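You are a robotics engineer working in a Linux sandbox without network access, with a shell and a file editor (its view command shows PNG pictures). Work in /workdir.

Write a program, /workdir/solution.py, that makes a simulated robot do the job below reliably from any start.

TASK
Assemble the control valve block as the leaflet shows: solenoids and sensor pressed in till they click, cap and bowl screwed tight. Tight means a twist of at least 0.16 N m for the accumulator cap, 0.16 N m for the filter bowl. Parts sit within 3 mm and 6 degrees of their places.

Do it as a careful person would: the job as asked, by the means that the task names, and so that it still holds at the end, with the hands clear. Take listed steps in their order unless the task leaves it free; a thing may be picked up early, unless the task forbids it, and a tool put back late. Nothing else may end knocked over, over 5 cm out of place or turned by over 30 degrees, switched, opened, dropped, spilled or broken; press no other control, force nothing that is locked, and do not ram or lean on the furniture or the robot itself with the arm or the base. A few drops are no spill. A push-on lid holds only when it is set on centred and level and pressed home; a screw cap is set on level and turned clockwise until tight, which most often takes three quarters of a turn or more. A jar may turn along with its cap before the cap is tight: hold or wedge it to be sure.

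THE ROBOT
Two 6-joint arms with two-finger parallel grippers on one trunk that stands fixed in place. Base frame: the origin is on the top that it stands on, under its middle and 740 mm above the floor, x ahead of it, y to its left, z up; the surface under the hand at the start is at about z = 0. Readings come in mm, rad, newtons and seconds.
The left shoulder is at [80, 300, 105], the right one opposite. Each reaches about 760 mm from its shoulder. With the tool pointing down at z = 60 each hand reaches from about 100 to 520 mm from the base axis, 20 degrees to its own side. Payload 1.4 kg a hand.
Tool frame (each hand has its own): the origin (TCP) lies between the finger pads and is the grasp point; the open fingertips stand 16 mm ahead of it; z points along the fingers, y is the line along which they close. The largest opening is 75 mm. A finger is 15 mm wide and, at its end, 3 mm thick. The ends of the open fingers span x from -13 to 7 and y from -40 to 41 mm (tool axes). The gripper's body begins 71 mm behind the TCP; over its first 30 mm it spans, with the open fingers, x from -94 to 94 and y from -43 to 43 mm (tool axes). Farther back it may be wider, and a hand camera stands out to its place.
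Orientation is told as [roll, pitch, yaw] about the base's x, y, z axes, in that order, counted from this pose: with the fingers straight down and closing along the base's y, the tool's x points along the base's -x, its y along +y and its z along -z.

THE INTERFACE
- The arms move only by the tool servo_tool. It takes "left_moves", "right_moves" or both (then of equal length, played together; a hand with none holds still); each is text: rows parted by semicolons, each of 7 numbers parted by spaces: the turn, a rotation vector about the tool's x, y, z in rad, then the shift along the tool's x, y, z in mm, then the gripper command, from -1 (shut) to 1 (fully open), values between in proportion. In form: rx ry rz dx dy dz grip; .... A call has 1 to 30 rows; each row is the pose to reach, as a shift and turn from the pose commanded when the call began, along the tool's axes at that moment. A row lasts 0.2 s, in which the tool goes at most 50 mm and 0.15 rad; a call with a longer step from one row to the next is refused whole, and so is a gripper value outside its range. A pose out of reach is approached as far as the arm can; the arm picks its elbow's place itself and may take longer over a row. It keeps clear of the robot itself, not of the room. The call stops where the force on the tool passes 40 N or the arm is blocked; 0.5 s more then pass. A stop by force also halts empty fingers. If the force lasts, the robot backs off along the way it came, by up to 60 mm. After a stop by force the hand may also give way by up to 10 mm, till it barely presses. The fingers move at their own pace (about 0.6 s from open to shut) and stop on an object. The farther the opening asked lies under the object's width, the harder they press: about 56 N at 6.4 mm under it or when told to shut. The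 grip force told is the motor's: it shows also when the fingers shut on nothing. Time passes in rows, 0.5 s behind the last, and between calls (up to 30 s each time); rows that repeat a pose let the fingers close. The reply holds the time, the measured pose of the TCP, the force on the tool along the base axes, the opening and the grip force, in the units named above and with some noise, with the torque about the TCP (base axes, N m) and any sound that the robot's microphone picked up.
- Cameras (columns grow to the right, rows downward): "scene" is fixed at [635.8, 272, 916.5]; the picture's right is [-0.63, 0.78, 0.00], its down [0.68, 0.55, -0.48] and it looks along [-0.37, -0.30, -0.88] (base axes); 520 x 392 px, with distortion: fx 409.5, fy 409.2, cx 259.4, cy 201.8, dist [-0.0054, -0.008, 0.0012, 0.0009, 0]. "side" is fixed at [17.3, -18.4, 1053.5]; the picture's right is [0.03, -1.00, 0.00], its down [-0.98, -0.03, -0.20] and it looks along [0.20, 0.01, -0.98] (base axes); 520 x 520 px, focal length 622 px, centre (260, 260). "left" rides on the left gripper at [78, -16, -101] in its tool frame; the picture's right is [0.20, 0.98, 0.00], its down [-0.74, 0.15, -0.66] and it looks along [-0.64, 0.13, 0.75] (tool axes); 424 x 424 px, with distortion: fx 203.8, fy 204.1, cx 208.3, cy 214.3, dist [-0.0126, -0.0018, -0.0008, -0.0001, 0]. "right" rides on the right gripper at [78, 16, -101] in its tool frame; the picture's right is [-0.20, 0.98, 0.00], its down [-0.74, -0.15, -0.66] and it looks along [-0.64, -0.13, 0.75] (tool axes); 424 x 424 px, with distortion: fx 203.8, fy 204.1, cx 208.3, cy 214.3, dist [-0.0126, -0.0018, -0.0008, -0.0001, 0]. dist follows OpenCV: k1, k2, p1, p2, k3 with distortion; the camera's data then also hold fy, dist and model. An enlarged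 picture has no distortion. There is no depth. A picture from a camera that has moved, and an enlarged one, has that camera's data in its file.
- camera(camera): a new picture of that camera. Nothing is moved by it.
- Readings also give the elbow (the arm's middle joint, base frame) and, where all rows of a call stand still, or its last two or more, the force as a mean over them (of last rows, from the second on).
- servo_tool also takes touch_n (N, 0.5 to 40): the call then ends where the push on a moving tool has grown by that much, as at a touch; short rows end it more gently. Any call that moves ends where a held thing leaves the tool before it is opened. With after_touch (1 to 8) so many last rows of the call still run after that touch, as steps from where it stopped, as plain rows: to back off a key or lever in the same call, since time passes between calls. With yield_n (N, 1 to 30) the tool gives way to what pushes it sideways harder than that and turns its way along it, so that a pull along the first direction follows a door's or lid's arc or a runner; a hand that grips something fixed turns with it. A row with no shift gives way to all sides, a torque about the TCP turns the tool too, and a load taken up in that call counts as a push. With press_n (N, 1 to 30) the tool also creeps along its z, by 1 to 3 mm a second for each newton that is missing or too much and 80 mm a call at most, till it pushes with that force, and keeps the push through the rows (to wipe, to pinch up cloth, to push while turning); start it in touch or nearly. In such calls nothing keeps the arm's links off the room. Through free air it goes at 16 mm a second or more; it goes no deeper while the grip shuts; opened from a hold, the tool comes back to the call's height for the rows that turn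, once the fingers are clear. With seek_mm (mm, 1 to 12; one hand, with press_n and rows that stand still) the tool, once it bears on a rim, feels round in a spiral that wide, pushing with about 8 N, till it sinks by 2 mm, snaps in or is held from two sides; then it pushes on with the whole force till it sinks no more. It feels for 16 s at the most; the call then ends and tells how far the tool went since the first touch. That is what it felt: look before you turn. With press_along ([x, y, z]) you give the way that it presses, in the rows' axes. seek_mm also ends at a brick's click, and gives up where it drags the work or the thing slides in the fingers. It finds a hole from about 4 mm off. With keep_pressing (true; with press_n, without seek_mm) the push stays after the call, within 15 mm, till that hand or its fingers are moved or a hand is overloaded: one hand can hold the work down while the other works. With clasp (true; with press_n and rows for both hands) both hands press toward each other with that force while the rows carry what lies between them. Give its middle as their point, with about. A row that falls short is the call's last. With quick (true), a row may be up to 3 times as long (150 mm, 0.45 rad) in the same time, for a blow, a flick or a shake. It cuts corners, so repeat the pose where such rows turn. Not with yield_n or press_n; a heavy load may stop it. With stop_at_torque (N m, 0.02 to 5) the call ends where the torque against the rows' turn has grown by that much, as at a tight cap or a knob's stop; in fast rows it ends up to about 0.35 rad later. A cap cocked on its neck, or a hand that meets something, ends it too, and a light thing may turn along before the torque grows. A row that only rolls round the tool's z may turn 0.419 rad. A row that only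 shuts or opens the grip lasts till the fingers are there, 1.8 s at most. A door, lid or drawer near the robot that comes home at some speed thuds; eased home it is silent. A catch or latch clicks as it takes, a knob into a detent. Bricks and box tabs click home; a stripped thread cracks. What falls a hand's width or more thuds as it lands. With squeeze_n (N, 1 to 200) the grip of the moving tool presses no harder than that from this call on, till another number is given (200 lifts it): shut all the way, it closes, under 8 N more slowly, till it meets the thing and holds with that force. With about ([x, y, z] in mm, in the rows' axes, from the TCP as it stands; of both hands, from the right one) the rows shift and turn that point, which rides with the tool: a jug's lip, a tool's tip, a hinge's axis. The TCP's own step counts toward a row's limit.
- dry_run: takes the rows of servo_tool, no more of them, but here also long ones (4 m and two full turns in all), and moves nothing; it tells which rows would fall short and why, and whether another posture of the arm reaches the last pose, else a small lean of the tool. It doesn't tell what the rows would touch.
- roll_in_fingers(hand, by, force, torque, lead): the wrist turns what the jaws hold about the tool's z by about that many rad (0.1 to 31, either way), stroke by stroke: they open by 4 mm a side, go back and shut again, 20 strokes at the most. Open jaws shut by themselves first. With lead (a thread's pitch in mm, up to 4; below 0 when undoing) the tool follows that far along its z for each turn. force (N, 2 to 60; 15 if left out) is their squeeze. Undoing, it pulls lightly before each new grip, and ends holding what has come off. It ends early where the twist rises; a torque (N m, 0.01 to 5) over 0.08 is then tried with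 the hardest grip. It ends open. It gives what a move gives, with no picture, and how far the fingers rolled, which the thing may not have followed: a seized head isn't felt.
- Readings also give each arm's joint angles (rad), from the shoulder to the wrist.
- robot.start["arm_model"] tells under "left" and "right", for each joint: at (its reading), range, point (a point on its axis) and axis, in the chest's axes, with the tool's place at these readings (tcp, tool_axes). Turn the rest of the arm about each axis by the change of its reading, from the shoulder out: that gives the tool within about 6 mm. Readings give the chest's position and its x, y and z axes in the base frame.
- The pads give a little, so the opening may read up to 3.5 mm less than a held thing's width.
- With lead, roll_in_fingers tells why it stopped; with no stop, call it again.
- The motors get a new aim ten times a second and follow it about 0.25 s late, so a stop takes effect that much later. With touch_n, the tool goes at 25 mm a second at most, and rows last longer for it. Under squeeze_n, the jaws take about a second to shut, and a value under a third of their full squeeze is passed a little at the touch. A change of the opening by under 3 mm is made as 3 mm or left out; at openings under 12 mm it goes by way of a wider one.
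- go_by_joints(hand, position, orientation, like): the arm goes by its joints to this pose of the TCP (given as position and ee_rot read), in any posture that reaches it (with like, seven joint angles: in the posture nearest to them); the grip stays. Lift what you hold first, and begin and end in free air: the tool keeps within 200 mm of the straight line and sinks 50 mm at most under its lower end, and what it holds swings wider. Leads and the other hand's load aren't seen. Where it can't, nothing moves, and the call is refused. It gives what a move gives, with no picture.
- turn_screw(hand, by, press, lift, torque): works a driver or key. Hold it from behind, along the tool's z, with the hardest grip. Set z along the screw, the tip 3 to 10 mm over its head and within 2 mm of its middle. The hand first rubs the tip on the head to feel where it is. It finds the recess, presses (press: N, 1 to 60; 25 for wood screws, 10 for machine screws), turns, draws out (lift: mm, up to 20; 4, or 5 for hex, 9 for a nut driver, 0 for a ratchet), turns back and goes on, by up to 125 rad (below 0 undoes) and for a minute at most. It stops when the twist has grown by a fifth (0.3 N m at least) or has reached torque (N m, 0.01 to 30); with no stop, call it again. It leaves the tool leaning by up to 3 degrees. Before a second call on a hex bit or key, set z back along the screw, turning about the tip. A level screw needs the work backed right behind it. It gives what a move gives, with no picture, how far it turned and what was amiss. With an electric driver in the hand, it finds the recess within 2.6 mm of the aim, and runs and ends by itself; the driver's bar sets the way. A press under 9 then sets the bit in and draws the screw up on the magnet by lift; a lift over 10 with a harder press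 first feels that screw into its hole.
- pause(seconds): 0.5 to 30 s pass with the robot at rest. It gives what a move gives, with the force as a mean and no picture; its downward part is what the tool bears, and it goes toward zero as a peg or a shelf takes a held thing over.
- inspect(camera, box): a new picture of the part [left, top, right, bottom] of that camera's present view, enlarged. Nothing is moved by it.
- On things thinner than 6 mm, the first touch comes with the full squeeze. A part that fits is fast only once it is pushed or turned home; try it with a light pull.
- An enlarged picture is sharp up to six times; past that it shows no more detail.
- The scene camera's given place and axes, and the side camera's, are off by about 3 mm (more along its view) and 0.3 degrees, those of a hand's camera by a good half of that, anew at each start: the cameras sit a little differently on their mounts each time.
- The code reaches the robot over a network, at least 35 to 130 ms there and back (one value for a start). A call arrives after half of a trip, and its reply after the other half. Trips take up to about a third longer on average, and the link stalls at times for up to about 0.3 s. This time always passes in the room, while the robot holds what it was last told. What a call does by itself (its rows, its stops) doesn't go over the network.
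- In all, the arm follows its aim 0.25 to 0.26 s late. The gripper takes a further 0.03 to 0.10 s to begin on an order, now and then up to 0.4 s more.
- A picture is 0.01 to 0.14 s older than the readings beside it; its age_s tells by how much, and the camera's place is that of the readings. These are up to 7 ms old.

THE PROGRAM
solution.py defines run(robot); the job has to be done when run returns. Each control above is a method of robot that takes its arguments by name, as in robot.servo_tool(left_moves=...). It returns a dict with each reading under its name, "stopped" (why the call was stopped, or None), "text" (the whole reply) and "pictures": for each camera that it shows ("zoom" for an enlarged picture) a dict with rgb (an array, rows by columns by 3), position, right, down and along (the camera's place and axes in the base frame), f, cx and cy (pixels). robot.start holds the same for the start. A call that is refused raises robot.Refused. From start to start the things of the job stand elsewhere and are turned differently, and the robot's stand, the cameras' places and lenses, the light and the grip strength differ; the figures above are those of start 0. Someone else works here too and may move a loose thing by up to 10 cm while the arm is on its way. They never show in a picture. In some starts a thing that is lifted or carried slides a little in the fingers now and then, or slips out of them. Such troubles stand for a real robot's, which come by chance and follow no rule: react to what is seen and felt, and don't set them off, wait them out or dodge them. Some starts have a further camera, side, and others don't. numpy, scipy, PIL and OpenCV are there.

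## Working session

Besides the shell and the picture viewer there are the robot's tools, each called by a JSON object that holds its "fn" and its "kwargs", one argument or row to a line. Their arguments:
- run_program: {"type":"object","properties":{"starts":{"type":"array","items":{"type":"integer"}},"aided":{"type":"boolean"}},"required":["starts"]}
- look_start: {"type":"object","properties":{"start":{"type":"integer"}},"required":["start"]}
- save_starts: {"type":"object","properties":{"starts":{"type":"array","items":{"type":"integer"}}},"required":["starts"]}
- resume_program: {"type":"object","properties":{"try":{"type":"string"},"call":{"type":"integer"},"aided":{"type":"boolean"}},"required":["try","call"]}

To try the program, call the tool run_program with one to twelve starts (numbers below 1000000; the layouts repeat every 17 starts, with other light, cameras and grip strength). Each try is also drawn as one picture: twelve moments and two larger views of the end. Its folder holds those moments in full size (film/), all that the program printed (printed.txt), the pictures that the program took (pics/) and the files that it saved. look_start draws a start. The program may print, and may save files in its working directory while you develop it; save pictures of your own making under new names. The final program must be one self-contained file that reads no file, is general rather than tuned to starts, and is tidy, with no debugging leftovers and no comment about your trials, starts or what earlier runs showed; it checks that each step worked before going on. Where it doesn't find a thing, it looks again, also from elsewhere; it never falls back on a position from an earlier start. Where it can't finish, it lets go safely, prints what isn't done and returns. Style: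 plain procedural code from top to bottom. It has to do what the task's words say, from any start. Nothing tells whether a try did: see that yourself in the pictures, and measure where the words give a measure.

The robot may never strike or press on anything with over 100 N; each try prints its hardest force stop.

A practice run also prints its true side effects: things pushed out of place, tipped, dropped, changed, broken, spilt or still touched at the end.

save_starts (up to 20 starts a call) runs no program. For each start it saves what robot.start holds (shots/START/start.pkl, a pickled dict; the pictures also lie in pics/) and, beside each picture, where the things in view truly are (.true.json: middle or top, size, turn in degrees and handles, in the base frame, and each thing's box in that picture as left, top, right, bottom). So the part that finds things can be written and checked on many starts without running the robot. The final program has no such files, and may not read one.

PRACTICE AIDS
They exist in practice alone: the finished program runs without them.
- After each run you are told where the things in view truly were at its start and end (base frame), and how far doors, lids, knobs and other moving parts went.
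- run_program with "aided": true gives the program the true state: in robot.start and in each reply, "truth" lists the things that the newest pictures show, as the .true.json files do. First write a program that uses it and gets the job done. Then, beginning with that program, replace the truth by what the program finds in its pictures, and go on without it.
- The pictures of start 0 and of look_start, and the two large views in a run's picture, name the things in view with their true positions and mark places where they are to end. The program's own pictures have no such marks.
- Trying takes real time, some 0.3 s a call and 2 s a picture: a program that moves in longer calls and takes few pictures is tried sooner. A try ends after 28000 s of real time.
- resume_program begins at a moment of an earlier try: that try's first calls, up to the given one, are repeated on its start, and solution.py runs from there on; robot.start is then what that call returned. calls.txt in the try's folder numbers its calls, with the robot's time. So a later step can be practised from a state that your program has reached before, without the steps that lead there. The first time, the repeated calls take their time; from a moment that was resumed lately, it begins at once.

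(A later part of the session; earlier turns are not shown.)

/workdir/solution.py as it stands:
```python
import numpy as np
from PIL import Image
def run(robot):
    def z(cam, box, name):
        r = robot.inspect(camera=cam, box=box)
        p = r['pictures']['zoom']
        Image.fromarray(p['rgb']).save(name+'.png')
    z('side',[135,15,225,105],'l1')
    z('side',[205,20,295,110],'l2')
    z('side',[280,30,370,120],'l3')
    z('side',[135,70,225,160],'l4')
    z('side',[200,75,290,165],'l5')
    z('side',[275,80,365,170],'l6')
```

```bash
cd /workdir; python3 - <<'EOF'
import json,pickle,numpy as np
for i in [0,17,1,18,2,19,3,20,7,24,8,25,1000,14,31,5001,90002,4,21]:
    T={}
    for c in ['scene','side','left','right']:
        for t in json.load(open(f'shots/{i}/pics/000_{c}.true.json'))['things']:
            k=(t['name'],tuple(t['centre']))
            T.setdefault(k,t)
    s=pickle.load(open(f'shots/{i}/start.pkl','rb'))
    print(i,i%17,'scene',s['pictures']['scene']['position'],s['pictures']['scene']['f'],'side',s['pictures']['side']['position'],s['pictures']['side']['f'], s['pictures']['left']['f'],s['pictures']['right']['f'],s['pictures']['left']['position'], [k[1] for k in sorted(T)][:2])
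EOF
```

```text
0 0 scene [635.8 272.  916.5] 409.5 side [  17.3  -18.4 1053.5] 622.3 203.8 203.8 [322.4 281.5 215.8] [(478.0, 267.0, 14.0), (483.0, 157.0, 17.0)]
17 0 scene [-291.1 -521.   695.6] 534.0 side [  16.7  -68.9 1051. ] 576.0 203.8 203.8 [321.7 280.9 215.9] [(478.0, 267.0, 14.0), (483.0, 157.0, 17.0)]
1 1 scene [-222.2 -381.4  826.7] 498.0 side [ -21.9   21.  1385.8] 714.3 203.8 203.8 [321.4 281.6 216. ] [(154.0, 283.0, 14.0), (440.0, -107.0, 17.0)]
18 1 scene [-283.2 -366.9  788.2] 513.1 side [  56.1  106.  1038.8] 590.3 203.8 203.8 [322.8 280.8 215.7] [(154.0, 283.0, 14.0), (440.0, -107.0, 17.0)]
2 2 scene [-179.8 -319.5  912.2] 425.9 side [ 404.6   18.9 1076.1] 531.1 203.8 203.8 [322.  282.1 210.7] [(442.0, 38.0, 14.0), (178.0, 152.0, 17.0)]
19 2 scene [-186.4 -415.8  843.1] 467.1 side [ 267.8 -393.8 1353. ] 669.5 203.8 203.8 [322.4 281.9 210.5] [(442.0, 38.0, 14.0), (178.0, 152.0, 17.0)]
3 3 scene [-200.2 -483.   771.4] 534.0 side [ 121.5  -61.4 1122.8] 495.6 203.8 203.8 [130.6 501.4 214.4] [(465.0, 152.0, 14.0), (387.0, 553.0, 17.0)]
20 3 scene [-148.1 -518.9  769.4] 511.3 side [ 274.2  197.2 1149. ] 485.9 203.8 203.8 [130.7 501.9 214.1] [(465.0, 152.0, 14.0), (387.0, 553.0, 17.0)]
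7 7 scene [-934.6 1402.6 1232.3] 534.0 side [ -62.9  109.9 1012.9] 621.0 203.8 203.8 [322.3 280.9 209.8] [(142.0, 52.0, 14.0), (444.0, 270.0, 17.0)]
24 7 scene [-448.3  975.4 1273.1] 534.0 side [  -5.1  182.  1017.4] 568.3 203.8 203.8 [322.  281.7 209.6] [(142.0, 52.0, 14.0), (444.0, 270.0, 17.0)]
8 8 scene [ 2.0000e-01 -7.0470e+02  1.2097e+03] 534.0 side [  15.   -23.5 1080.6] 609.5 203.8 203.8 [320.8 281.2 215.9] [(139.0, 137.0, 14.0), (197.0, 77.0, 17.0)]
25 8 scene [-731.  1085.3 1011.4] 534.0 side [-710.9 1784.1  984. ] 714.3 203.8 203.8 [321.9 281.7 216.5] [(139.0, 137.0, 14.0), (197.0, 77.0, 17.0)]
1000 14 scene [-175.7 -573.2 1172.8] 534.0 side [  37.6   14.2 1033.5] 507.3 203.8 203.8 [319.8 281.5 216.9] [(428.0, 74.0, 14.0), (417.0, -133.0, 17.0)]
14 14 scene [ -73.8  814.  1036.4] 534.0 side [ -10.9  -45.8 1016.6] 559.0 203.8 203.8 [320.7 281.8 217. ] [(428.0, 74.0, 14.0), (417.0, -133.0, 17.0)]
31 14 scene [-215.5  736.5 1036.2] 534.0 side [  98.3    5.5 1048.8] 503.1 203.8 203.8 [320.5 282.  216.8] [(428.0, 74.0, 14.0), (417.0, -133.0, 17.0)]
5001 3 scene [-148.4 -409.7  874.4] 480.8 side [  44.6  225.2 1126.4] 467.9 203.8 203.8 [129.9 502.5 214.3] [(465.0, 152.0, 14.0), (387.0, 553.0, 17.0)]
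90002 4 scene [-391.6 -688.4 1078.1] 534.0 side [  29.   127.9 1076. ] 525.9 203.8 203.8 [321.6 281.9 215.1] [(185.0, 23.0, 14.0), (442.0, 199.0, 17.0)]
4 4 scene [-177.6 -481.9  877.7] 460.4 side [ -47.5   75.5 1063.5] 563.7 203.8 203.8 [322.1 281.8 215.3] [(185.0, 23.0, 14.0), (442.0, 199.0, 17.0)]
21 4 scene [-348.9  850.3  908.8] 534.0 side [-193.9 -290.  1359.2] 709.8 203.8 203.8 [322.7 280.9 215.1] [(185.0, 23.0, 14.0), (442.0, 199.0, 17.0)]
```

View /workdir/runs/004_start8/pics/000_side.png

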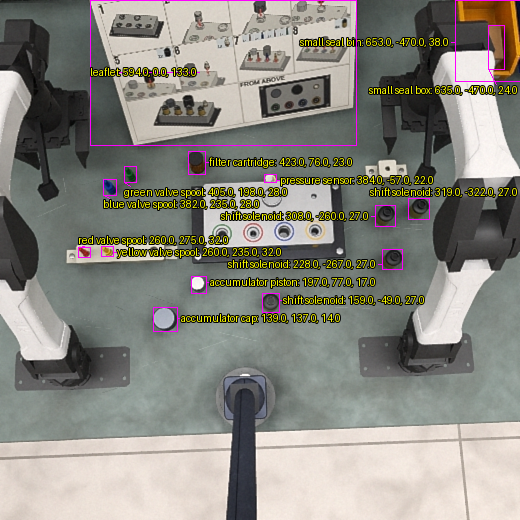

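```bash
mkdir -p /workdir/dev && cd /workdir/dev && cat > shim.py <<'EOF'

# ---------------- dev recorder (not part of the final program) ----------------
import pickle as _pk, time as _tm, traceback as _tb
class _Rec:
    def __init__(s, robot):
        s._r = robot; s.start = robot.start; s.Refused = robot.Refused; s.log = []; s.n = 0
        s._add('start', {}, robot.start, 0)
    def _add(s, name, kw, r, dt):
        d = {k: v for k, v in r.items() if k != 'pictures'}
        d['cams'] = {c: {k: v for k, v in p.items() if k != 'rgb'} for c, p in dict(r.get('pictures') or {}).items()} if name in ('start', 'camera', 'inspect') else {}
        s.log.append((s.n, name, kw, d, dt))
    def __getattr__(s, name):
        f = getattr(s._r, name)
        def g(**kw):
            t = _tm.time(); s.n += 1
            r = f(**kw)
            s._add(name, kw, r, _tm.time() - t)
            return r
        return g
_run = run
def run(robot):
    rec = _Rec(robot)
    try:
        _run(rec)
    except Exception:
        print(_tb.format_exc())
    finally:
        _pk.dump(rec.log, open('log.pkl', 'wb'))
EOF
cat > basic.py <<'EOF'
import numpy as np, cv2, time
from scipy.spatial.transform import Rotation as Rot
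R0 = np.diag([-1., 1., -1.])
def rpy(e): return Rot.from_euler('xyz', e).as_matrix() @ R0
def pose(r, h): return np.array(r[h + '_position'], float), rpy(r[h + '_ee_rot'])
S = {}
def rows(p0, R0_, p, R, grip, step=40., astep=0.13, hold=1):
    d = R0_.T @ (p - p0); w = Rot.from_matrix(R0_.T @ R).as_rotvec()
    n = max(1, int(np.ceil(max(np.linalg.norm(d) / step, np.linalg.norm(w) / astep))))
    fs = [(i + 1) / n for i in range(n)] + [1] * hold
    return '; '.join(' '.join('%.4f' % v for v in [*(w * f), *(d * f), grip]) for f in fs)
def go(robot, h, p, e, grip=1, **kw):
    p0, R = pose(S['r'], h)
    r = robot.servo_tool(**{h + '_moves': rows(p0, R, np.array(p, float), rpy(e), grip)}, **kw)
    S['r'] = r
    return r
def show(r, h):
    print(r['t'], r[h + '_position'], r[h + '_ee_rot'], r[h + '_contact_force'], r[h + '_wrist_torque'], r[h + '_grip_width'], r['stopped'])
EOF
cat > e1.py <<'EOF'
def run(robot):
    S['r'] = robot.start
    t = time.time()
    r = go(robot, 'left', [397, 297, 200], [0, 0, 0]); print(time.time() - t, r.keys(), type(r['pictures']), list(r['pictures'])); print(r['text'])
    for h, sg in (('left', 1), ('right', -1)):
        if h == 'right':
            go(robot, h, [397, -297, 200], [0, 0, 0])
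        for p, e in [([330, 100, 180], [0, 0, 0]), ([330, 0, 180], [0, 0, 0]), ([330, -60, 130], [0, 0, 0]), ([330, 40, 110], [0, 0, 0]),
                     ([330, 0, 130], [0, 0, -.8]), ([300, -20, 130], [0, 0, -1.5]), ([270, -20, 130], [0, 0, -2.2]), ([330, 0, 130], [0, 0, -.4]), ([330, 0, 130], [0, 0, .6]),
                     ([330, 0, 130], [0, .4, 0]), ([330, 0, 130], [0, -.4, 0]), ([330, 0, 130], [.4, 0, 0]), ([330, 0, 130], [-.4, 0, 0]),
                     ([420, 0, 200], [0, 0, 0]), ([250, 0, 200], [0, 0, 0]), ([330, 0, 130], [0, 0, 0]), ([330, 0, 120], [0, 0, 0]), ([330, 0, 130], [0, 0, 0]), ([330, 10, 130], [0, 0, 0]), ([330, 0, 130], [0, 0, 0])]:
            p = [p[0], (p[1] + 25) * sg - 25, p[2]]; e = [e[0] * sg, e[1], e[2] * sg]
            t = time.time()
            r = go(robot, h, p, e); t1 = time.time()
            c = robot.camera(camera=h)
            print(p, e, '%.2f %.2f' % (t1 - t, time.time() - t1)); show(r, h)
        print(c['text'], c.keys())
        go(robot, h, [330, 0, 200], [0, 0, 0])
        go(robot, h, [300, 350 * sg, 200], [0, 0, 0])
EOF
cat basic.py e1.py shim.py > ../solution.py
```

```text
(no output)
```

{"fn": "run_program", "kwargs": {
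  "starts": [0]
}}

```text
start 0: the program ran to its end; ended at 65 s after 86 calls; force stops 0; side effects: none; picture: runs/006_start0/film.png
truly, at the start (base frame, mm): green valve spool middle [445.0, -72.0, 28.0], turned -124.0 degrees; red valve spool middle [260.0, 275.0, 32.0], turned -90.0 degrees; blue valve spool middle [406.0, 82.0, 28.0], turned 60.0 degrees; yellow valve spool middle [260.0, 235.0, 32.0], turned -90.0 degrees; accumulator piston middle [483.0, 157.0, 17.0], turned 163.0 degrees; filter cartridge middle [176.0, 47.0, 23.0], turned -176.0 degrees; shift solenoid middle [175.0, -48.0, 27.0], turned 51.0 degrees; shift solenoid middle [431.0, -131.0, 27.0], turned -118.0 degrees; shift solenoid middle [339.0, -286.0, 27.0], turned -105.0 degrees; shift solenoid middle [433.0, -258.0, 27.0], turned 65.0 degrees; accumulator cap middle [478.0, 267.0, 14.0], turned -172.0 degrees; filter bowl middle [369.0, 154.0, 26.0], turned -75.0 degrees; pressure sensor middle [108.0, -24.0, 22.0], turned -28.0 degrees; leaflet middle [595.0, -125.0, 133.0], turned -87.0 degrees; small seal box middle [635.0, -470.0, 24.0], turned -92.0 degrees; small seal bin middle [653.0, -470.0, 38.0], turned -91.0 degrees
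truly, at the end (base frame, mm): green valve spool middle [445.0, -72.0, 28.0], turned -124.0 degrees; red valve spool middle [260.0, 275.0, 32.0], turned -90.0 degrees; blue valve spool middle [406.0, 82.0, 28.0], turned 60.0 degrees; yellow valve spool middle [260.0, 235.0, 32.0], turned -90.0 degrees; accumulator piston middle [483.0, 157.0, 17.0], turned 163.0 degrees; filter cartridge middle [176.0, 47.0, 23.0], turned -176.0 degrees; shift solenoid middle [175.0, -48.0, 27.0], turned 51.0 degrees; shift solenoid middle [431.0, -131.0, 27.0], turned -118.0 degrees; shift solenoid middle [339.0, -286.0, 27.0], turned -105.0 degrees; shift solenoid middle [433.0, -258.0, 27.0], turned 65.0 degrees; accumulator cap middle [478.0, 267.0, 14.0], turned -172.0 degrees; filter bowl middle [369.0, 154.0, 26.0], turned -75.0 degrees; pressure sensor middle [108.0, -24.0, 22.0], turned -28.0 degrees; leaflet middle [595.0, -125.0, 133.0], turned -87.0 degrees; small seal box middle [635.0, -470.0, 24.0], turned -92.0 degrees; small seal bin middle [653.0, -470.0, 38.0], turned -91.0 degrees
 [-0.02, 0.01, 0.03] 75.0 None
[330, 10, 130] [0, 0, 0] 1.37 0.96
35.4 [329.3, -18.9, 132.8] [0.011, -0.004, 0.002] [-0.6, -1.6, -0.3] [-0.01, 0.01, 0.01] 75.0 None
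[330, -90, 110] [0, 0, 0] 1.01 1.20
36.6 [330.8, -89.5, 110.2] [-0.007, 0.002, -0.004] [0.8, 0.4, 0.6] [0.03, -0.02, 0.01] 75.0 None
[330, -50, 130] [0, 0, 0.8] 1.87 0.99
39.0 [332.6, -49.4, 130.7] [-0.01, -0.004, 0.794] [-2.4, -3.4, -2.0] [0.03, -0.04, -0.02] 75.0 None
[300, -30, 130] [0, 0, 1.5] 1.71 1.28
41.1 [298.0, -29.9, 127.7] [0.007, 0.004, 1.503] [-1.3, -2.7, -1.7] [0.01, -0.03, -0.05] 75.0 None
[270, -30, 130] [0, 0, 2.2] 1.64 1.95
43.0 [271.5, -30.3, 130.7] [0.0, -0.004, 2.199] [-0.2, -1.4, -0.7] [0.02, -0.01, -0.01] 75.0 None
[330, -50, 130] [0, 0, 0.4] 2.87 0.94
46.6 [328.6, -49.8, 131.8] [-0.002, -0.009, 0.408] [-1.4, -0.5, -0.5] [0.01, -0.01, 0.01] 75.0 None
[330, -50, 130] [0, 0, -0.6] 1.93 1.34
49.1 [330.7, -49.5, 128.2] [-0.005, 0.005, -0.606] [-2.6, -2.4, -1.0] [-0.03, -0.04, -0.03] 75.0 None
[330, -50, 130] [0, 0.4, 0] 1.01 0.94
50.3 [328.6, -50.2, 128.2] [-0.021, 0.12, -0.414] [-0.6, -0.2, -1.4] [-0.01, 0.0, -0.02] 75.0 None
[330, -50, 130] [0, -0.4, 0] 1.61 1.03
52.3 [331.0, -51.0, 128.3] [0.002, -0.393, -0.007] [1.3, 0.2, 1.1] [0.0, 0.05, -0.01] 75.0 None
[330, -50, 130] [-0.4, 0, 0] 1.15 0.98
53.7 [329.9, -52.0, 131.3] [-0.224, -0.174, 0.026] [-0.5, -1.1, 0.5] [-0.02, 0.02, 0.01] 75.0 None
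[330, -50, 130] [0.4, 0, 0] 1.43 1.39
55.5 [331.3, -49.0, 127.0] [0.387, 0.0, -0.007] [1.5, 0.3, 0.3] [0.01, 0.04, -0.02] 75.0 None
[420, -50, 200] [0, 0, 0] 0.88 0.89
56.5 [374.9, -50.2, 165.9] [0.213, -0.014, -0.003] [-0.7, -0.3, -0.6] [0.02, 0.0, 0.0] 75.0 None
[250, -50, 200] [0, 0, 0] 0.85 0.85
57.5 [332.1, -49.6, 172.7] [0.143, -0.004, 0.0] [0.7, 0.5, 0.3] [-0.02, 0.01, 0.01] 75.0 None
[330, -50, 130] [0, 0, 0] 1.00 0.85
58.7 [330.3, -51.2, 132.8] [0.005, -0.002, 0.0] [0.2, 0.3, 1.6] [0.02, 0.02, 0.0] 75.0 None
[330, -50, 120] [0, 0, 0] 0.84 0.82
59.7 [330.2, -51.3, 119.0] [-0.003, 0.0, 0.0] [0.4, -0.9, 1.1] [-0.01, -0.04, 0.0] 75.0 None
[330, -50, 130] [0, 0, 0] 0.82 1.15
60.7 [329.2, -49.9, 130.3] [-0.002, -0.002, 0.0] [0.7, 0.1, -0.4] [0.05, 0.02, 0.01] 75.0 None
[330, -60, 130] [0, 0, 0] 0.80 0.80
61.7 [329.1, -57.6, 126.2] [-0.011, 0.007, 0.0] [0.2, 0.6, 0.2] [-0.01, 0.04, -0.04] 75.0 None
[330, -50, 130] [0, 0, 0] 0.82 0.77
62.7 [330.1, -52.8, 131.6] [0.007, 0.0, -0.003] [0.5, -0.6, -0.8] [-0.01, 0.0, 0.0] 75.0 None
taken dict_keys(['stopped', 'text', 'taken', 'pictures'])
```

```bash
cd /workdir/runs/006_start0; head -70 printed.txt | cut -c1-400; ls pics | wc -l; head -20 calls.txt | cut -c1-200; python3 - <<'EOF'
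import pickle
L=pickle.load(open('log.pkl','rb'))
for n,name,kw,d,dt in L:
    if name=='servo_tool' and len(d['text'].split('\n'))!=17 and n>60: print(n,[l for l in d['text'].split('\n') if not l.startswith(('left_','right_','chest'))])
print(L[1][3].keys())
EOF
```

```text
1.006399154663086 dict_keys(['stopped', 'text', 't', 'left_position', 'left_ee_rot', 'left_contact_force', 'left_wrist_torque', 'left_grip_width', 'left_grasp_force', 'left_joint angles', 'left_elbow', 'left hand out of reach, approached as far as the arm can', 'right_position', 'right_ee_rot', 'right_contact_force', 'right_wrist_torque', 'right_grip_width', 'right_grasp_force', 'right_joint angle
t: 1.1
left_position: [396.6, 296.7, 151.3]
left_ee_rot: [-0.002, 0.007, -0.002]
left_contact_force: [1.4, 0.3, 1.3]
left_wrist_torque: [0.0, 0.03, 0.0]
left_grip_width: 75.0
left_grasp_force: 0.1
left_joint angles: [0.009, 0.45, 0.0, 1.168, 1.531, 1.569, 0.007]
left_elbow: [195.0, 298.9, 342.8]
left hand out of reach, approached as far as the arm can: row 2 (row 2: joint 4 at its end (1 is at the shoulder); short by 20.0 mm and 0.0 rad)
right_position: [398.0, -296.7, 120.1]
right_ee_rot: [0.004, 0.03, 0.005]
right_contact_force: [-0.3, 0.0, 0.9]
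right_wrist_torque: [-0.01, -0.02, -0.02]
right_grip_width: 75.0
right_grasp_force: 0.0
right_joint angles: [0.007, 0.461, 0.0, 1.279, 1.431, 1.567, 0.002]
right_elbow: [198.1, -299.0, 340.9]
left joints allow a turn about the tool's z of: [2.094, -2.094]
chest position: [-0.0, -0.1, 105.0]
chest axes: [[1.0, 0.0, 0.0], [0.0, 1.0, 0.0], [0.0, 0.0, 1.0]]
[330, 100, 180] [0, 0, 0] 1.22 1.05
2.4 [355.6, 174.4, 160.2] [0.0, 0.009, -0.005] [-2.0, 1.8, -1.1] [-0.01, -0.07, -0.01] 75.0 None
[330, 0, 180] [0, 0, 0] 0.75 0.93
3.2 [352.5, 164.1, 161.3] [-0.004, 0.002, 0.005] [0.2, -0.3, 0.5] [-0.01, 0.04, 0.01] 75.0 None
[330, -60, 130] [0, 0, 0] 1.11 1.05
4.5 [344.7, 83.1, 151.1] [-0.01, -0.012, 0.004] [-0.3, 1.0, 0.3] [0.01, 0.03, -0.01] 75.0 None
[330, 40, 110] [0, 0, 0] 1.03 1.30
5.8 [327.8, 40.6, 111.1] [-0.002, -0.002, -0.003] [2.3, -1.0, 1.4] [0.01, 0.06, -0.01] 75.0 None
[330, 0, 130] [0, 0, -0.8] 1.47 1.08
7.5 [331.4, 16.1, 119.8] [0.0, 0.0, -0.511] [-3.5, 3.4, -2.6] [0.02, 0.01, 0.02] 75.0 None
[300, -20, 130] [0, 0, -1.5] 1.16 1.00
8.8 [320.2, 6.2, 121.2] [0.002, -0.009, -0.82] [2.2, -1.8, 1.2] [0.02, 0.01, -0.02] 75.0 None
[270, -20, 130] [0, 0, -2.2] 2.39 1.70
11.8 [269.9, -22.6, 128.1] [-0.009, 0.005, -2.199] [0.1, -0.6, 0.8] [0.01, 0.03, -0.02] 75.0 None
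[330, 0, 130] [0, 0, -0.4] 1.72 1.07
13.8 [292.8, -11.6, 129.2] [0.005, -0.012, -1.438] [0.0, 1.4, -1.1] [-0.01, -0.02, 0.0] 75.0 None
[330, 0, 130] [0, 0, 0.6] 1.11 0.96
15.0 [296.4, -8.7, 128.1] [0.004, -0.017, -1.121] [-0.7, 0.8, -0.8] [-0.03, -0.01, -0.01] 75.0 None
[330, 0, 130] [0, 0.4, 0] 0.80 1.08
15.8 [297.3, -7.9, 125.0] [0.002, -0.014, -1.098] [1.4, -2.1, 1.0] [0.01, 0.03, -0.03] 75.0 None
[330, 0, 130] [0, -0.4, 0] 2.12 1.48
18.4 [330.3, 1.1, 128.9] [0.005, -0.391, -0.002] [0.7, -0.2, 0.1] [0.02, 0.0, -0.01] 75.0 None
[330, 0, 130] [0.4, 0, 0] 1.02 0.87
19.6 [329.9, 0.1, 130.9] [0.162, -0.242, -0.025] [-0.9, 0.2, 0.1] [0.0, 0.0, -0.02] 75.0 None
[330, 0, 130] [-0.4, 0, 0] 1.49 0.93
21.4 [331.8, 0.5, 127.6] [-0.391, 0.005, 0.01] [0.8, -0.4, -0.1] [0.04, 0.01, 0.02] 75.0 None
[420, 0, 200] [0, 0, 0] 0.88 0.89
22.4 [367.3, 1.3, 159.7] [-0.248, -0.003, 0.011] [-2.8, 1.7, -1.7] [-0.02, -0.04, 0.02] 75.0 None
[250, 0, 200] [0, 0, 0] 0.71 0.85
23.2 [348.3, 3.1, 161.1] [-0.195, 0.005, 0.007] [-3.6, 2.2, -2.3] [-0.01, -0.02, -0.02] 75.0 None
[330, 0, 130] [0, 0, 0] 0.87 1.31
24.2 [330.9, 1.0, 139.1] [-0.065, -0.012, 0.002] [0.9, -1.0, 0.5] [0.0, 0.0, -0.02] 75.0 None
[330, 0, 120] [0, 0, 0] 0.82 0.85
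25.2 [329.7, 1.0, 120.7] [-0.004, 0.0, 0.0] [0.0, -1.2, 0.0] [0.02, 0.0, 0.0] 75.0 None
[330, 0, 130] [0, 0, 0] 0.86 0.85
26.3 [329.9, 1.1, 120.8] [0.002, -0.005, 0.002] [2.7, -2.1, 2.2] [0.02, 0.02, 0.0] 75.0 None
[330, 10, 130] [0, 0, 0] 0.83 0.86
27.3 [327.3, 8.4, 125.2] [0.002, 0.0, -0.002] [-2.3, 1.5, -0.6] [-0.01, 0.0, -0.01] 75.0 None
[330, 0, 130] [0, 0, 0] 0.66 0.85
28.1 [327.3, 8.6, 125.3] [0.002, 0.0, -0.002] [0.7, -0.8, -0.2] [0.01, 0.0, 0.02] 75.0 None
taken dict_keys(['stopped', 'text', 'taken', 'pictures'])
[330, -150, 180] [0, 0, 0] 1.16 0.97
33.0 [347.2, -189.8, 167.3] [0.006, -0.004, 0.002] [1.5, -0.3, 0.7] [0.01, 0.02, 0.02] 75.0 None
[330, -50, 180] [0, 0, 0] 0.75 0.85
33.8 [344.5, -176.7, 168.1] [0.007, -0.005, 0.0] [-2.5, -0.7, -0.4] [-0.02, 0.01, 0.03] 75.0 None
[330, 10, 130] [0, 0, 0] 1.37 0.96
35.4 [329.3, -18.9, 132.8] [0.011, -0.004, 0.002] [-0.6, -1.6, -0.3] [-0.01, 0.01, 0.01] 75.0 None
[330, -90, 110] [0, 0, 0] 1.01 1.20
88
1 1.1 s servo_tool
2 2.4 s servo_tool
3 2.5 s camera
4 3.2 s servo_tool
5 3.3 s camera
6 4.5 s servo_tool
7 4.6 s camera
8 5.8 s servo_tool
9 5.8 s camera
10 7.5 s servo_tool
11 7.5 s camera
12 8.8 s servo_tool
13 8.8 s camera
14 11.8 s servo_tool
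15 11.8 s camera
16 13.8 s servo_tool
17 13.8 s camera
18 15.0 s servo_tool
19 15.0 s camera
20 15.8 s servo_tool
61 ['t: 49.1', "right joints allow a turn about the tool's z of: [0.698, -3.491]"]
63 ['t: 50.3', 'right hand out of reach, approached as far as the arm can: row 3 (row 3: joint 4 at its end (1 is at the shoulder); short by 2.0 mm and 0.14 rad)', "right joints allow a turn about the tool's z of: [1.047, 0.0]"]
65 ['t: 52.3', "right joints allow a turn about the tool's z of: [1.222, -2.967]"]
67 ['t: 53.7', 'right hand out of reach, approached as far as the arm can: row 4 (row 4: joint 4 at its end (1 is at the shoulder); short by 2.0 mm and 0.14 rad)', "right joints allow a turn about the tool's z of: [1.222, -0.175]"]
69 ['t: 55.5', "right joints allow a turn about the tool's z of: [1.396, -2.793]"]
71 ['t: 56.5', 'right hand out of reach, approached as far as the arm can: row 2 (row 2: joint 4 at its end (1 is at the shoulder); short by 22.0 mm and 0.07 rad)', "right joints allow a turn about the tool's z of: [1.396, -0.175]"]
73 ['t: 57.5', 'right hand out of reach, approached as far as the arm can: row 2 (row 2: joint 4 at its end (1 is at the shoulder); short by 22.0 mm and 0.035 rad)', "right joints allow a turn about the tool's z of: [1.396, -0.175]"]
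75 ['t: 58.7', "right joints allow a turn about the tool's z of: [1.396, -2.793]"]
77 ['t: 59.7', "right joints allow a turn about the tool's z of: [1.396, -2.793]"]
79 ['t: 60.7', "right joints allow a turn about the tool's z of: [1.396, -2.793]"]
81 ['t: 61.7', "right joints allow a turn about the tool's z of: [1.396, -2.793]"]
83 ['t: 62.7', "right joints allow a turn about the tool's z of: [1.396, -2.793]"]
85 ['t: 63.5', 'right hand out of reach, approached as far as the arm can: row 1 (row 1: joint 4 at its end (1 is at the shoulder); short by 15.0 mm and 0.0 rad)', "right joints allow a turn about the tool's z of: [1.396, -0.175]"]
86 ['t: 65.2', 'right hand out of reach, approached as far as the arm can: row 6 (row 6: joint 4 at its end (1 is at the shoulder); short by 30.0 mm and 0.0 rad)', "right joints allow a turn about the tool's z of: [1.92, -2.443]"]
dict_keys(['stopped', 'text', 't', 'left_position', 'left_ee_rot', 'left_contact_force', 'left_wrist_torque', 'left_grip_width', 'left_grasp_force', 'left_joint angles', 'left_elbow', 'left hand out of reach, approached as far as the arm can', 'right_position', 'right_ee_rot', 'right_contact_force', 'right_wrist_torque', 'right_grip_width', 'right_grasp_force', 'right_joint angles', 'right_elbow', "left joints allow a turn about the tool's z of", 'chest position', 'chest axes', 'cams'])
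```

View /workdir/runs/006_start0/film.png

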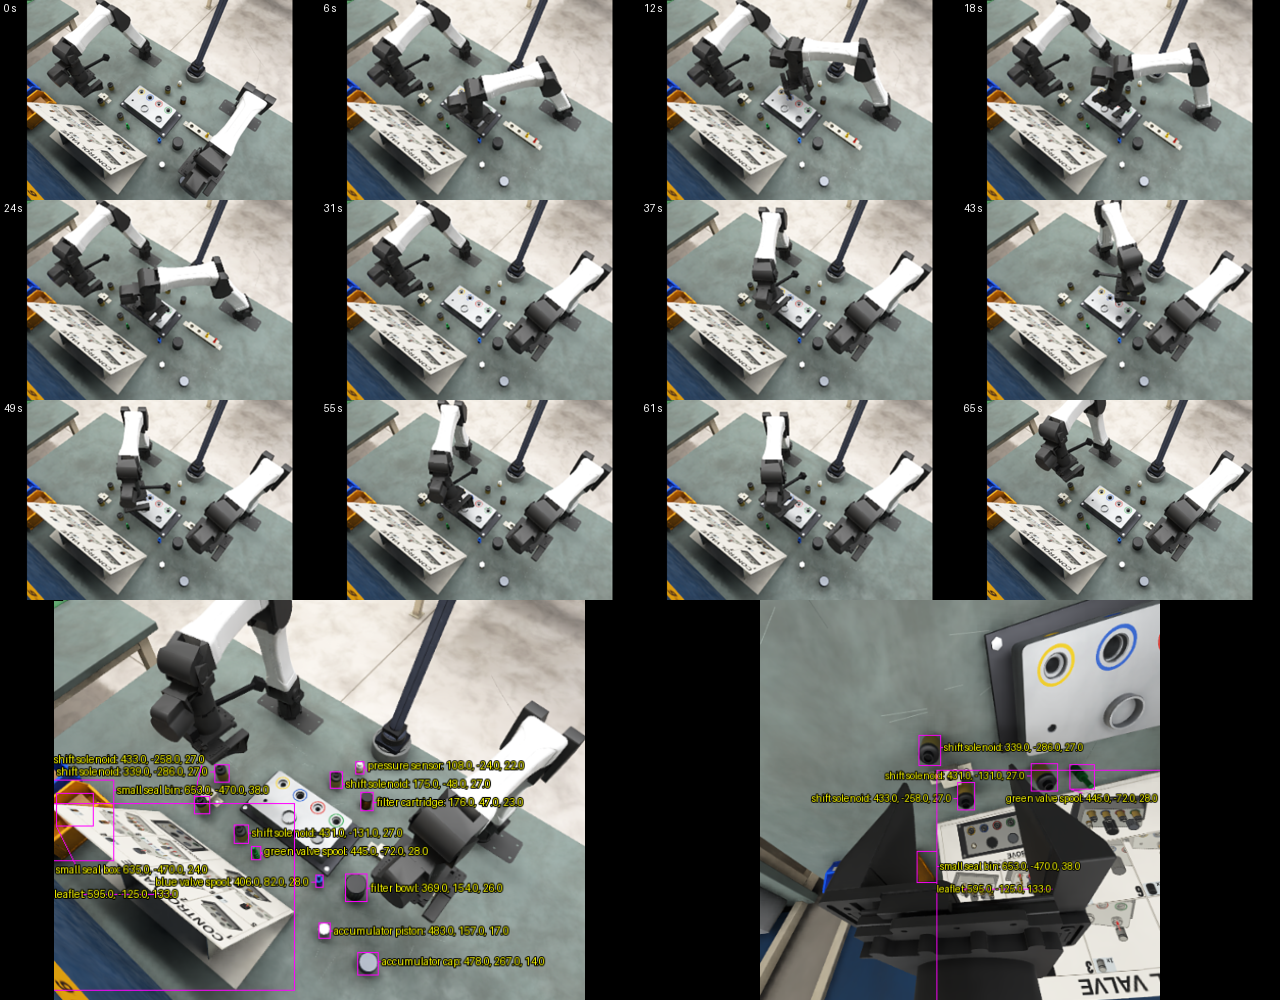

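```bash
cd /workdir/runs/006_start0; head -1 printed.txt | cut -c400-; ls pics | head -30 | tr '\n' ' '; python3 - <<'EOF'
from PIL import Image
import glob
fs=sorted(glob.glob('pics/*.png'))[4:]
sel=[fs[i] for i in (3,4,6,10,11,16,22,23,25,35,36,39)]
print(sel)
W=Image.new('RGB',(424*4,424*3))
for j,n in enumerate(sel):
    W.paste(Image.open(n),((j%4)*424,(j//4)*424))
W.save('/tmp/a.png')
EOF
```

```text
es', 'right_elbow', "left joints allow a turn about the tool's z of", 'chest position', 'chest axes', 'pictures']) <class 'dict'> []
000_left.json 000_left.png 000_right.json 000_right.png 000_scene.json 000_scene.png 000_side.json 000_side.png 003_left.json 003_left.png 005_left.json 005_left.png 007_left.json 007_left.png 010_left.json 010_left.png 012_left.json 012_left.png 014_left.json 014_left.png 017_left.json 017_left.png 019_left.json 019_left.png 021_left.json 021_left.png 023_left.json 023_left.png 026_left.json 026_left.png ['pics/010_left.png', 'pics/012_left.png', 'pics/017_left.png', 'pics/026_left.png', 'pics/028_left.png', 'pics/039_left.png', 'pics/055_right.png', 'pics/058_right.png', 'pics/062_right.png', 'pics/085_right.png', 'pics/087_right.png', 'pics/094_right.png']
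```

View /tmp/a.png

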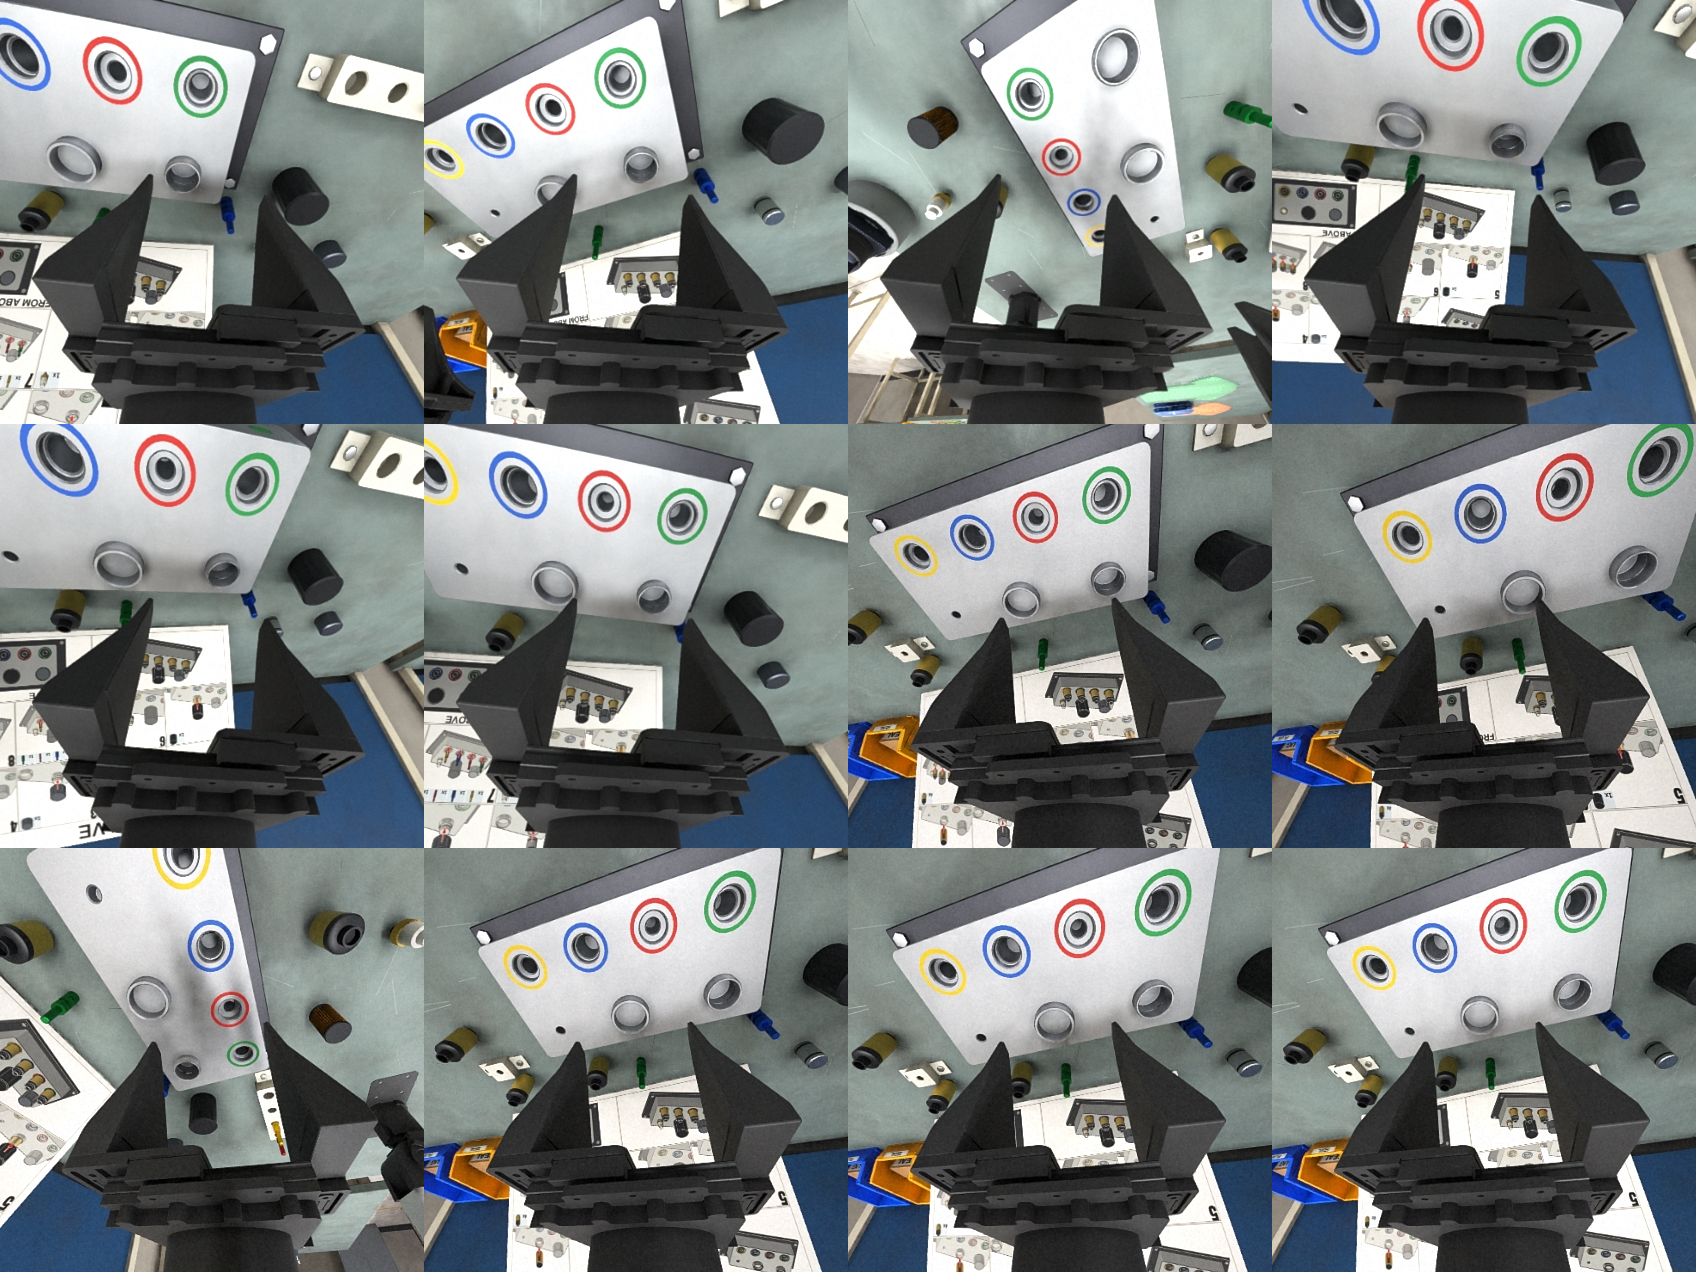

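```bash
cd /workdir/dev; cat > util.py <<'EOF'
import numpy as np, json, cv2, glob, pickle
from PIL import Image
np.set_printoptions(precision=2,suppress=True,linewidth=200)
def load(png):
    p=json.load(open(png[:-4]+'.json')); p['rgb']=np.array(Image.open(png).convert('RGB'))
    for k in ('position','right','down','along','dist'):
        if k in p: p[k]=np.array(p[k],float)
    return p
def ray(p,u,v):
    d=p['right']*(u-p['cx'])/p['f']+p['down']*(v-p['cy'])/p.get('fy',p['f'])+p['along']; return d/np.linalg.norm(d)
def tri(ps,uvs):
    A=np.zeros((3,3));b=np.zeros(3)
    for p,uv in zip(ps,uvs):
        d=ray(p,*uv);M=np.eye(3)-np.outer(d,d);A+=M;b+=M@p['position']
    return np.linalg.solve(A,b)
def sheet(ims,cols,out,scale=1):
    ims=[Image.fromarray(i) if isinstance(i,np.ndarray) else Image.open(i) for i in ims]
    w=max(i.size[0] for i in ims);h=max(i.size[1] for i in ims)
    W=Image.new('RGB',(w*cols,h*((len(ims)+cols-1)//cols)))
    for j,im in enumerate(ims): W.paste(im,((j%cols)*w,(j//cols)*h))
    if scale!=1: W=W.resize((int(W.size[0]*scale),int(W.size[1]*scale)),Image.LANCZOS)
    W.save(out)
EOF
python3 - <<'EOF'
from util import *
a=load('../runs/002_start0/pics/003_zoom.png');b=load('../runs/002_start0/pics/007_zoom.png')
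print({k:v for k,v in a.items() if k!='rgb'})
for n,u,v in [('g',(124.5,302),(347,185)),('r',(219,304),(297,150)),('b',(313.5,307),(248,116)),('y',(408,309),(201,82)),('n1',(139,194),(295,231)),('n2',(282.5,198),(218,175)),('s',(410,206),(153,130)),('bolt',(58,168),(322,317)),('bolt',(477,179),(98,150)),('bolt',(48,365),(408,214))]:
    print(n,tri([a,b],[u,v]))
EOF
cat > e2.py <<'EOF'
def proj(p, X):
    d = np.array(X, float) - p['position']; z = d @ p['along']
    return np.array([p['cx'] + p['f'] * (d @ p['right']) / z, p['cy'] + p['f'] * (d @ p['down']) / z]), z
def zoom(robot, cam, X, size, pic=None):
    p = pic or robot.start['pictures'][cam]
    (u, v), z = proj(p, X); H, W = p['rgb'].shape[:2]
    s = size / 2 * p['f'] / z
    w, h = s * W / H, s
    if not (0 < u < W and 0 < v < H): return
    u = min(max(u, w), W - w); v = min(max(v, h), H - h)
    r = robot.inspect(camera=cam, box=[int(u - w), int(v - h), int(u + w), int(v + h)])
    print(cam, X, r['text'])
def run(robot):
    T = robot.start['truth']
    red = [t for t in T if t['name'].startswith('red')][0]['centre']
    B = np.array([red[0] + 50, red[1] - 325, 45])
    for cam in ('scene', 'side'):
        zoom(robot, cam, B, 280)
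        zoom(robot, cam, B + [0, 55, 0], 140)
        zoom(robot, cam, B - [0, 55, 0], 140)
    seen = set()
    for t in T:
        if t['name'] not in seen and t['size'][0] < 50:
            seen.add(t['name'])
            print(t['name'])
            zoom(robot, 'scene', t['centre'], 75)
EOF
cat basic.py e2.py shim.py > ../solution.py
```

```text
{'position': array([  17.3,  -18.4, 1053.5]), 'right': array([ 0.03, -1.  ,  0.  ]), 'down': array([-0.98, -0.03, -0.2 ]), 'along': array([ 0.2 ,  0.01, -0.98]), 'f': 1797.8, 'cx': 202.2, 'cy': 404.4, 'age_s': 0.067}
g [276.53  33.27  61.8 ]
r [276.74 -20.39  61.62]
b [276.73 -74.47  60.77]
y [ 276.65 -128.2    62.16]
n1 [338.79  27.22  67.98]
n2 [338.84 -55.13  67.25]
s [ 338.33 -129.26   60.56]
bolt [369.03  79.2   20.76]
bolt [ 369.77 -173.9    18.47]
bolt [248.01  79.48  19.31]
```

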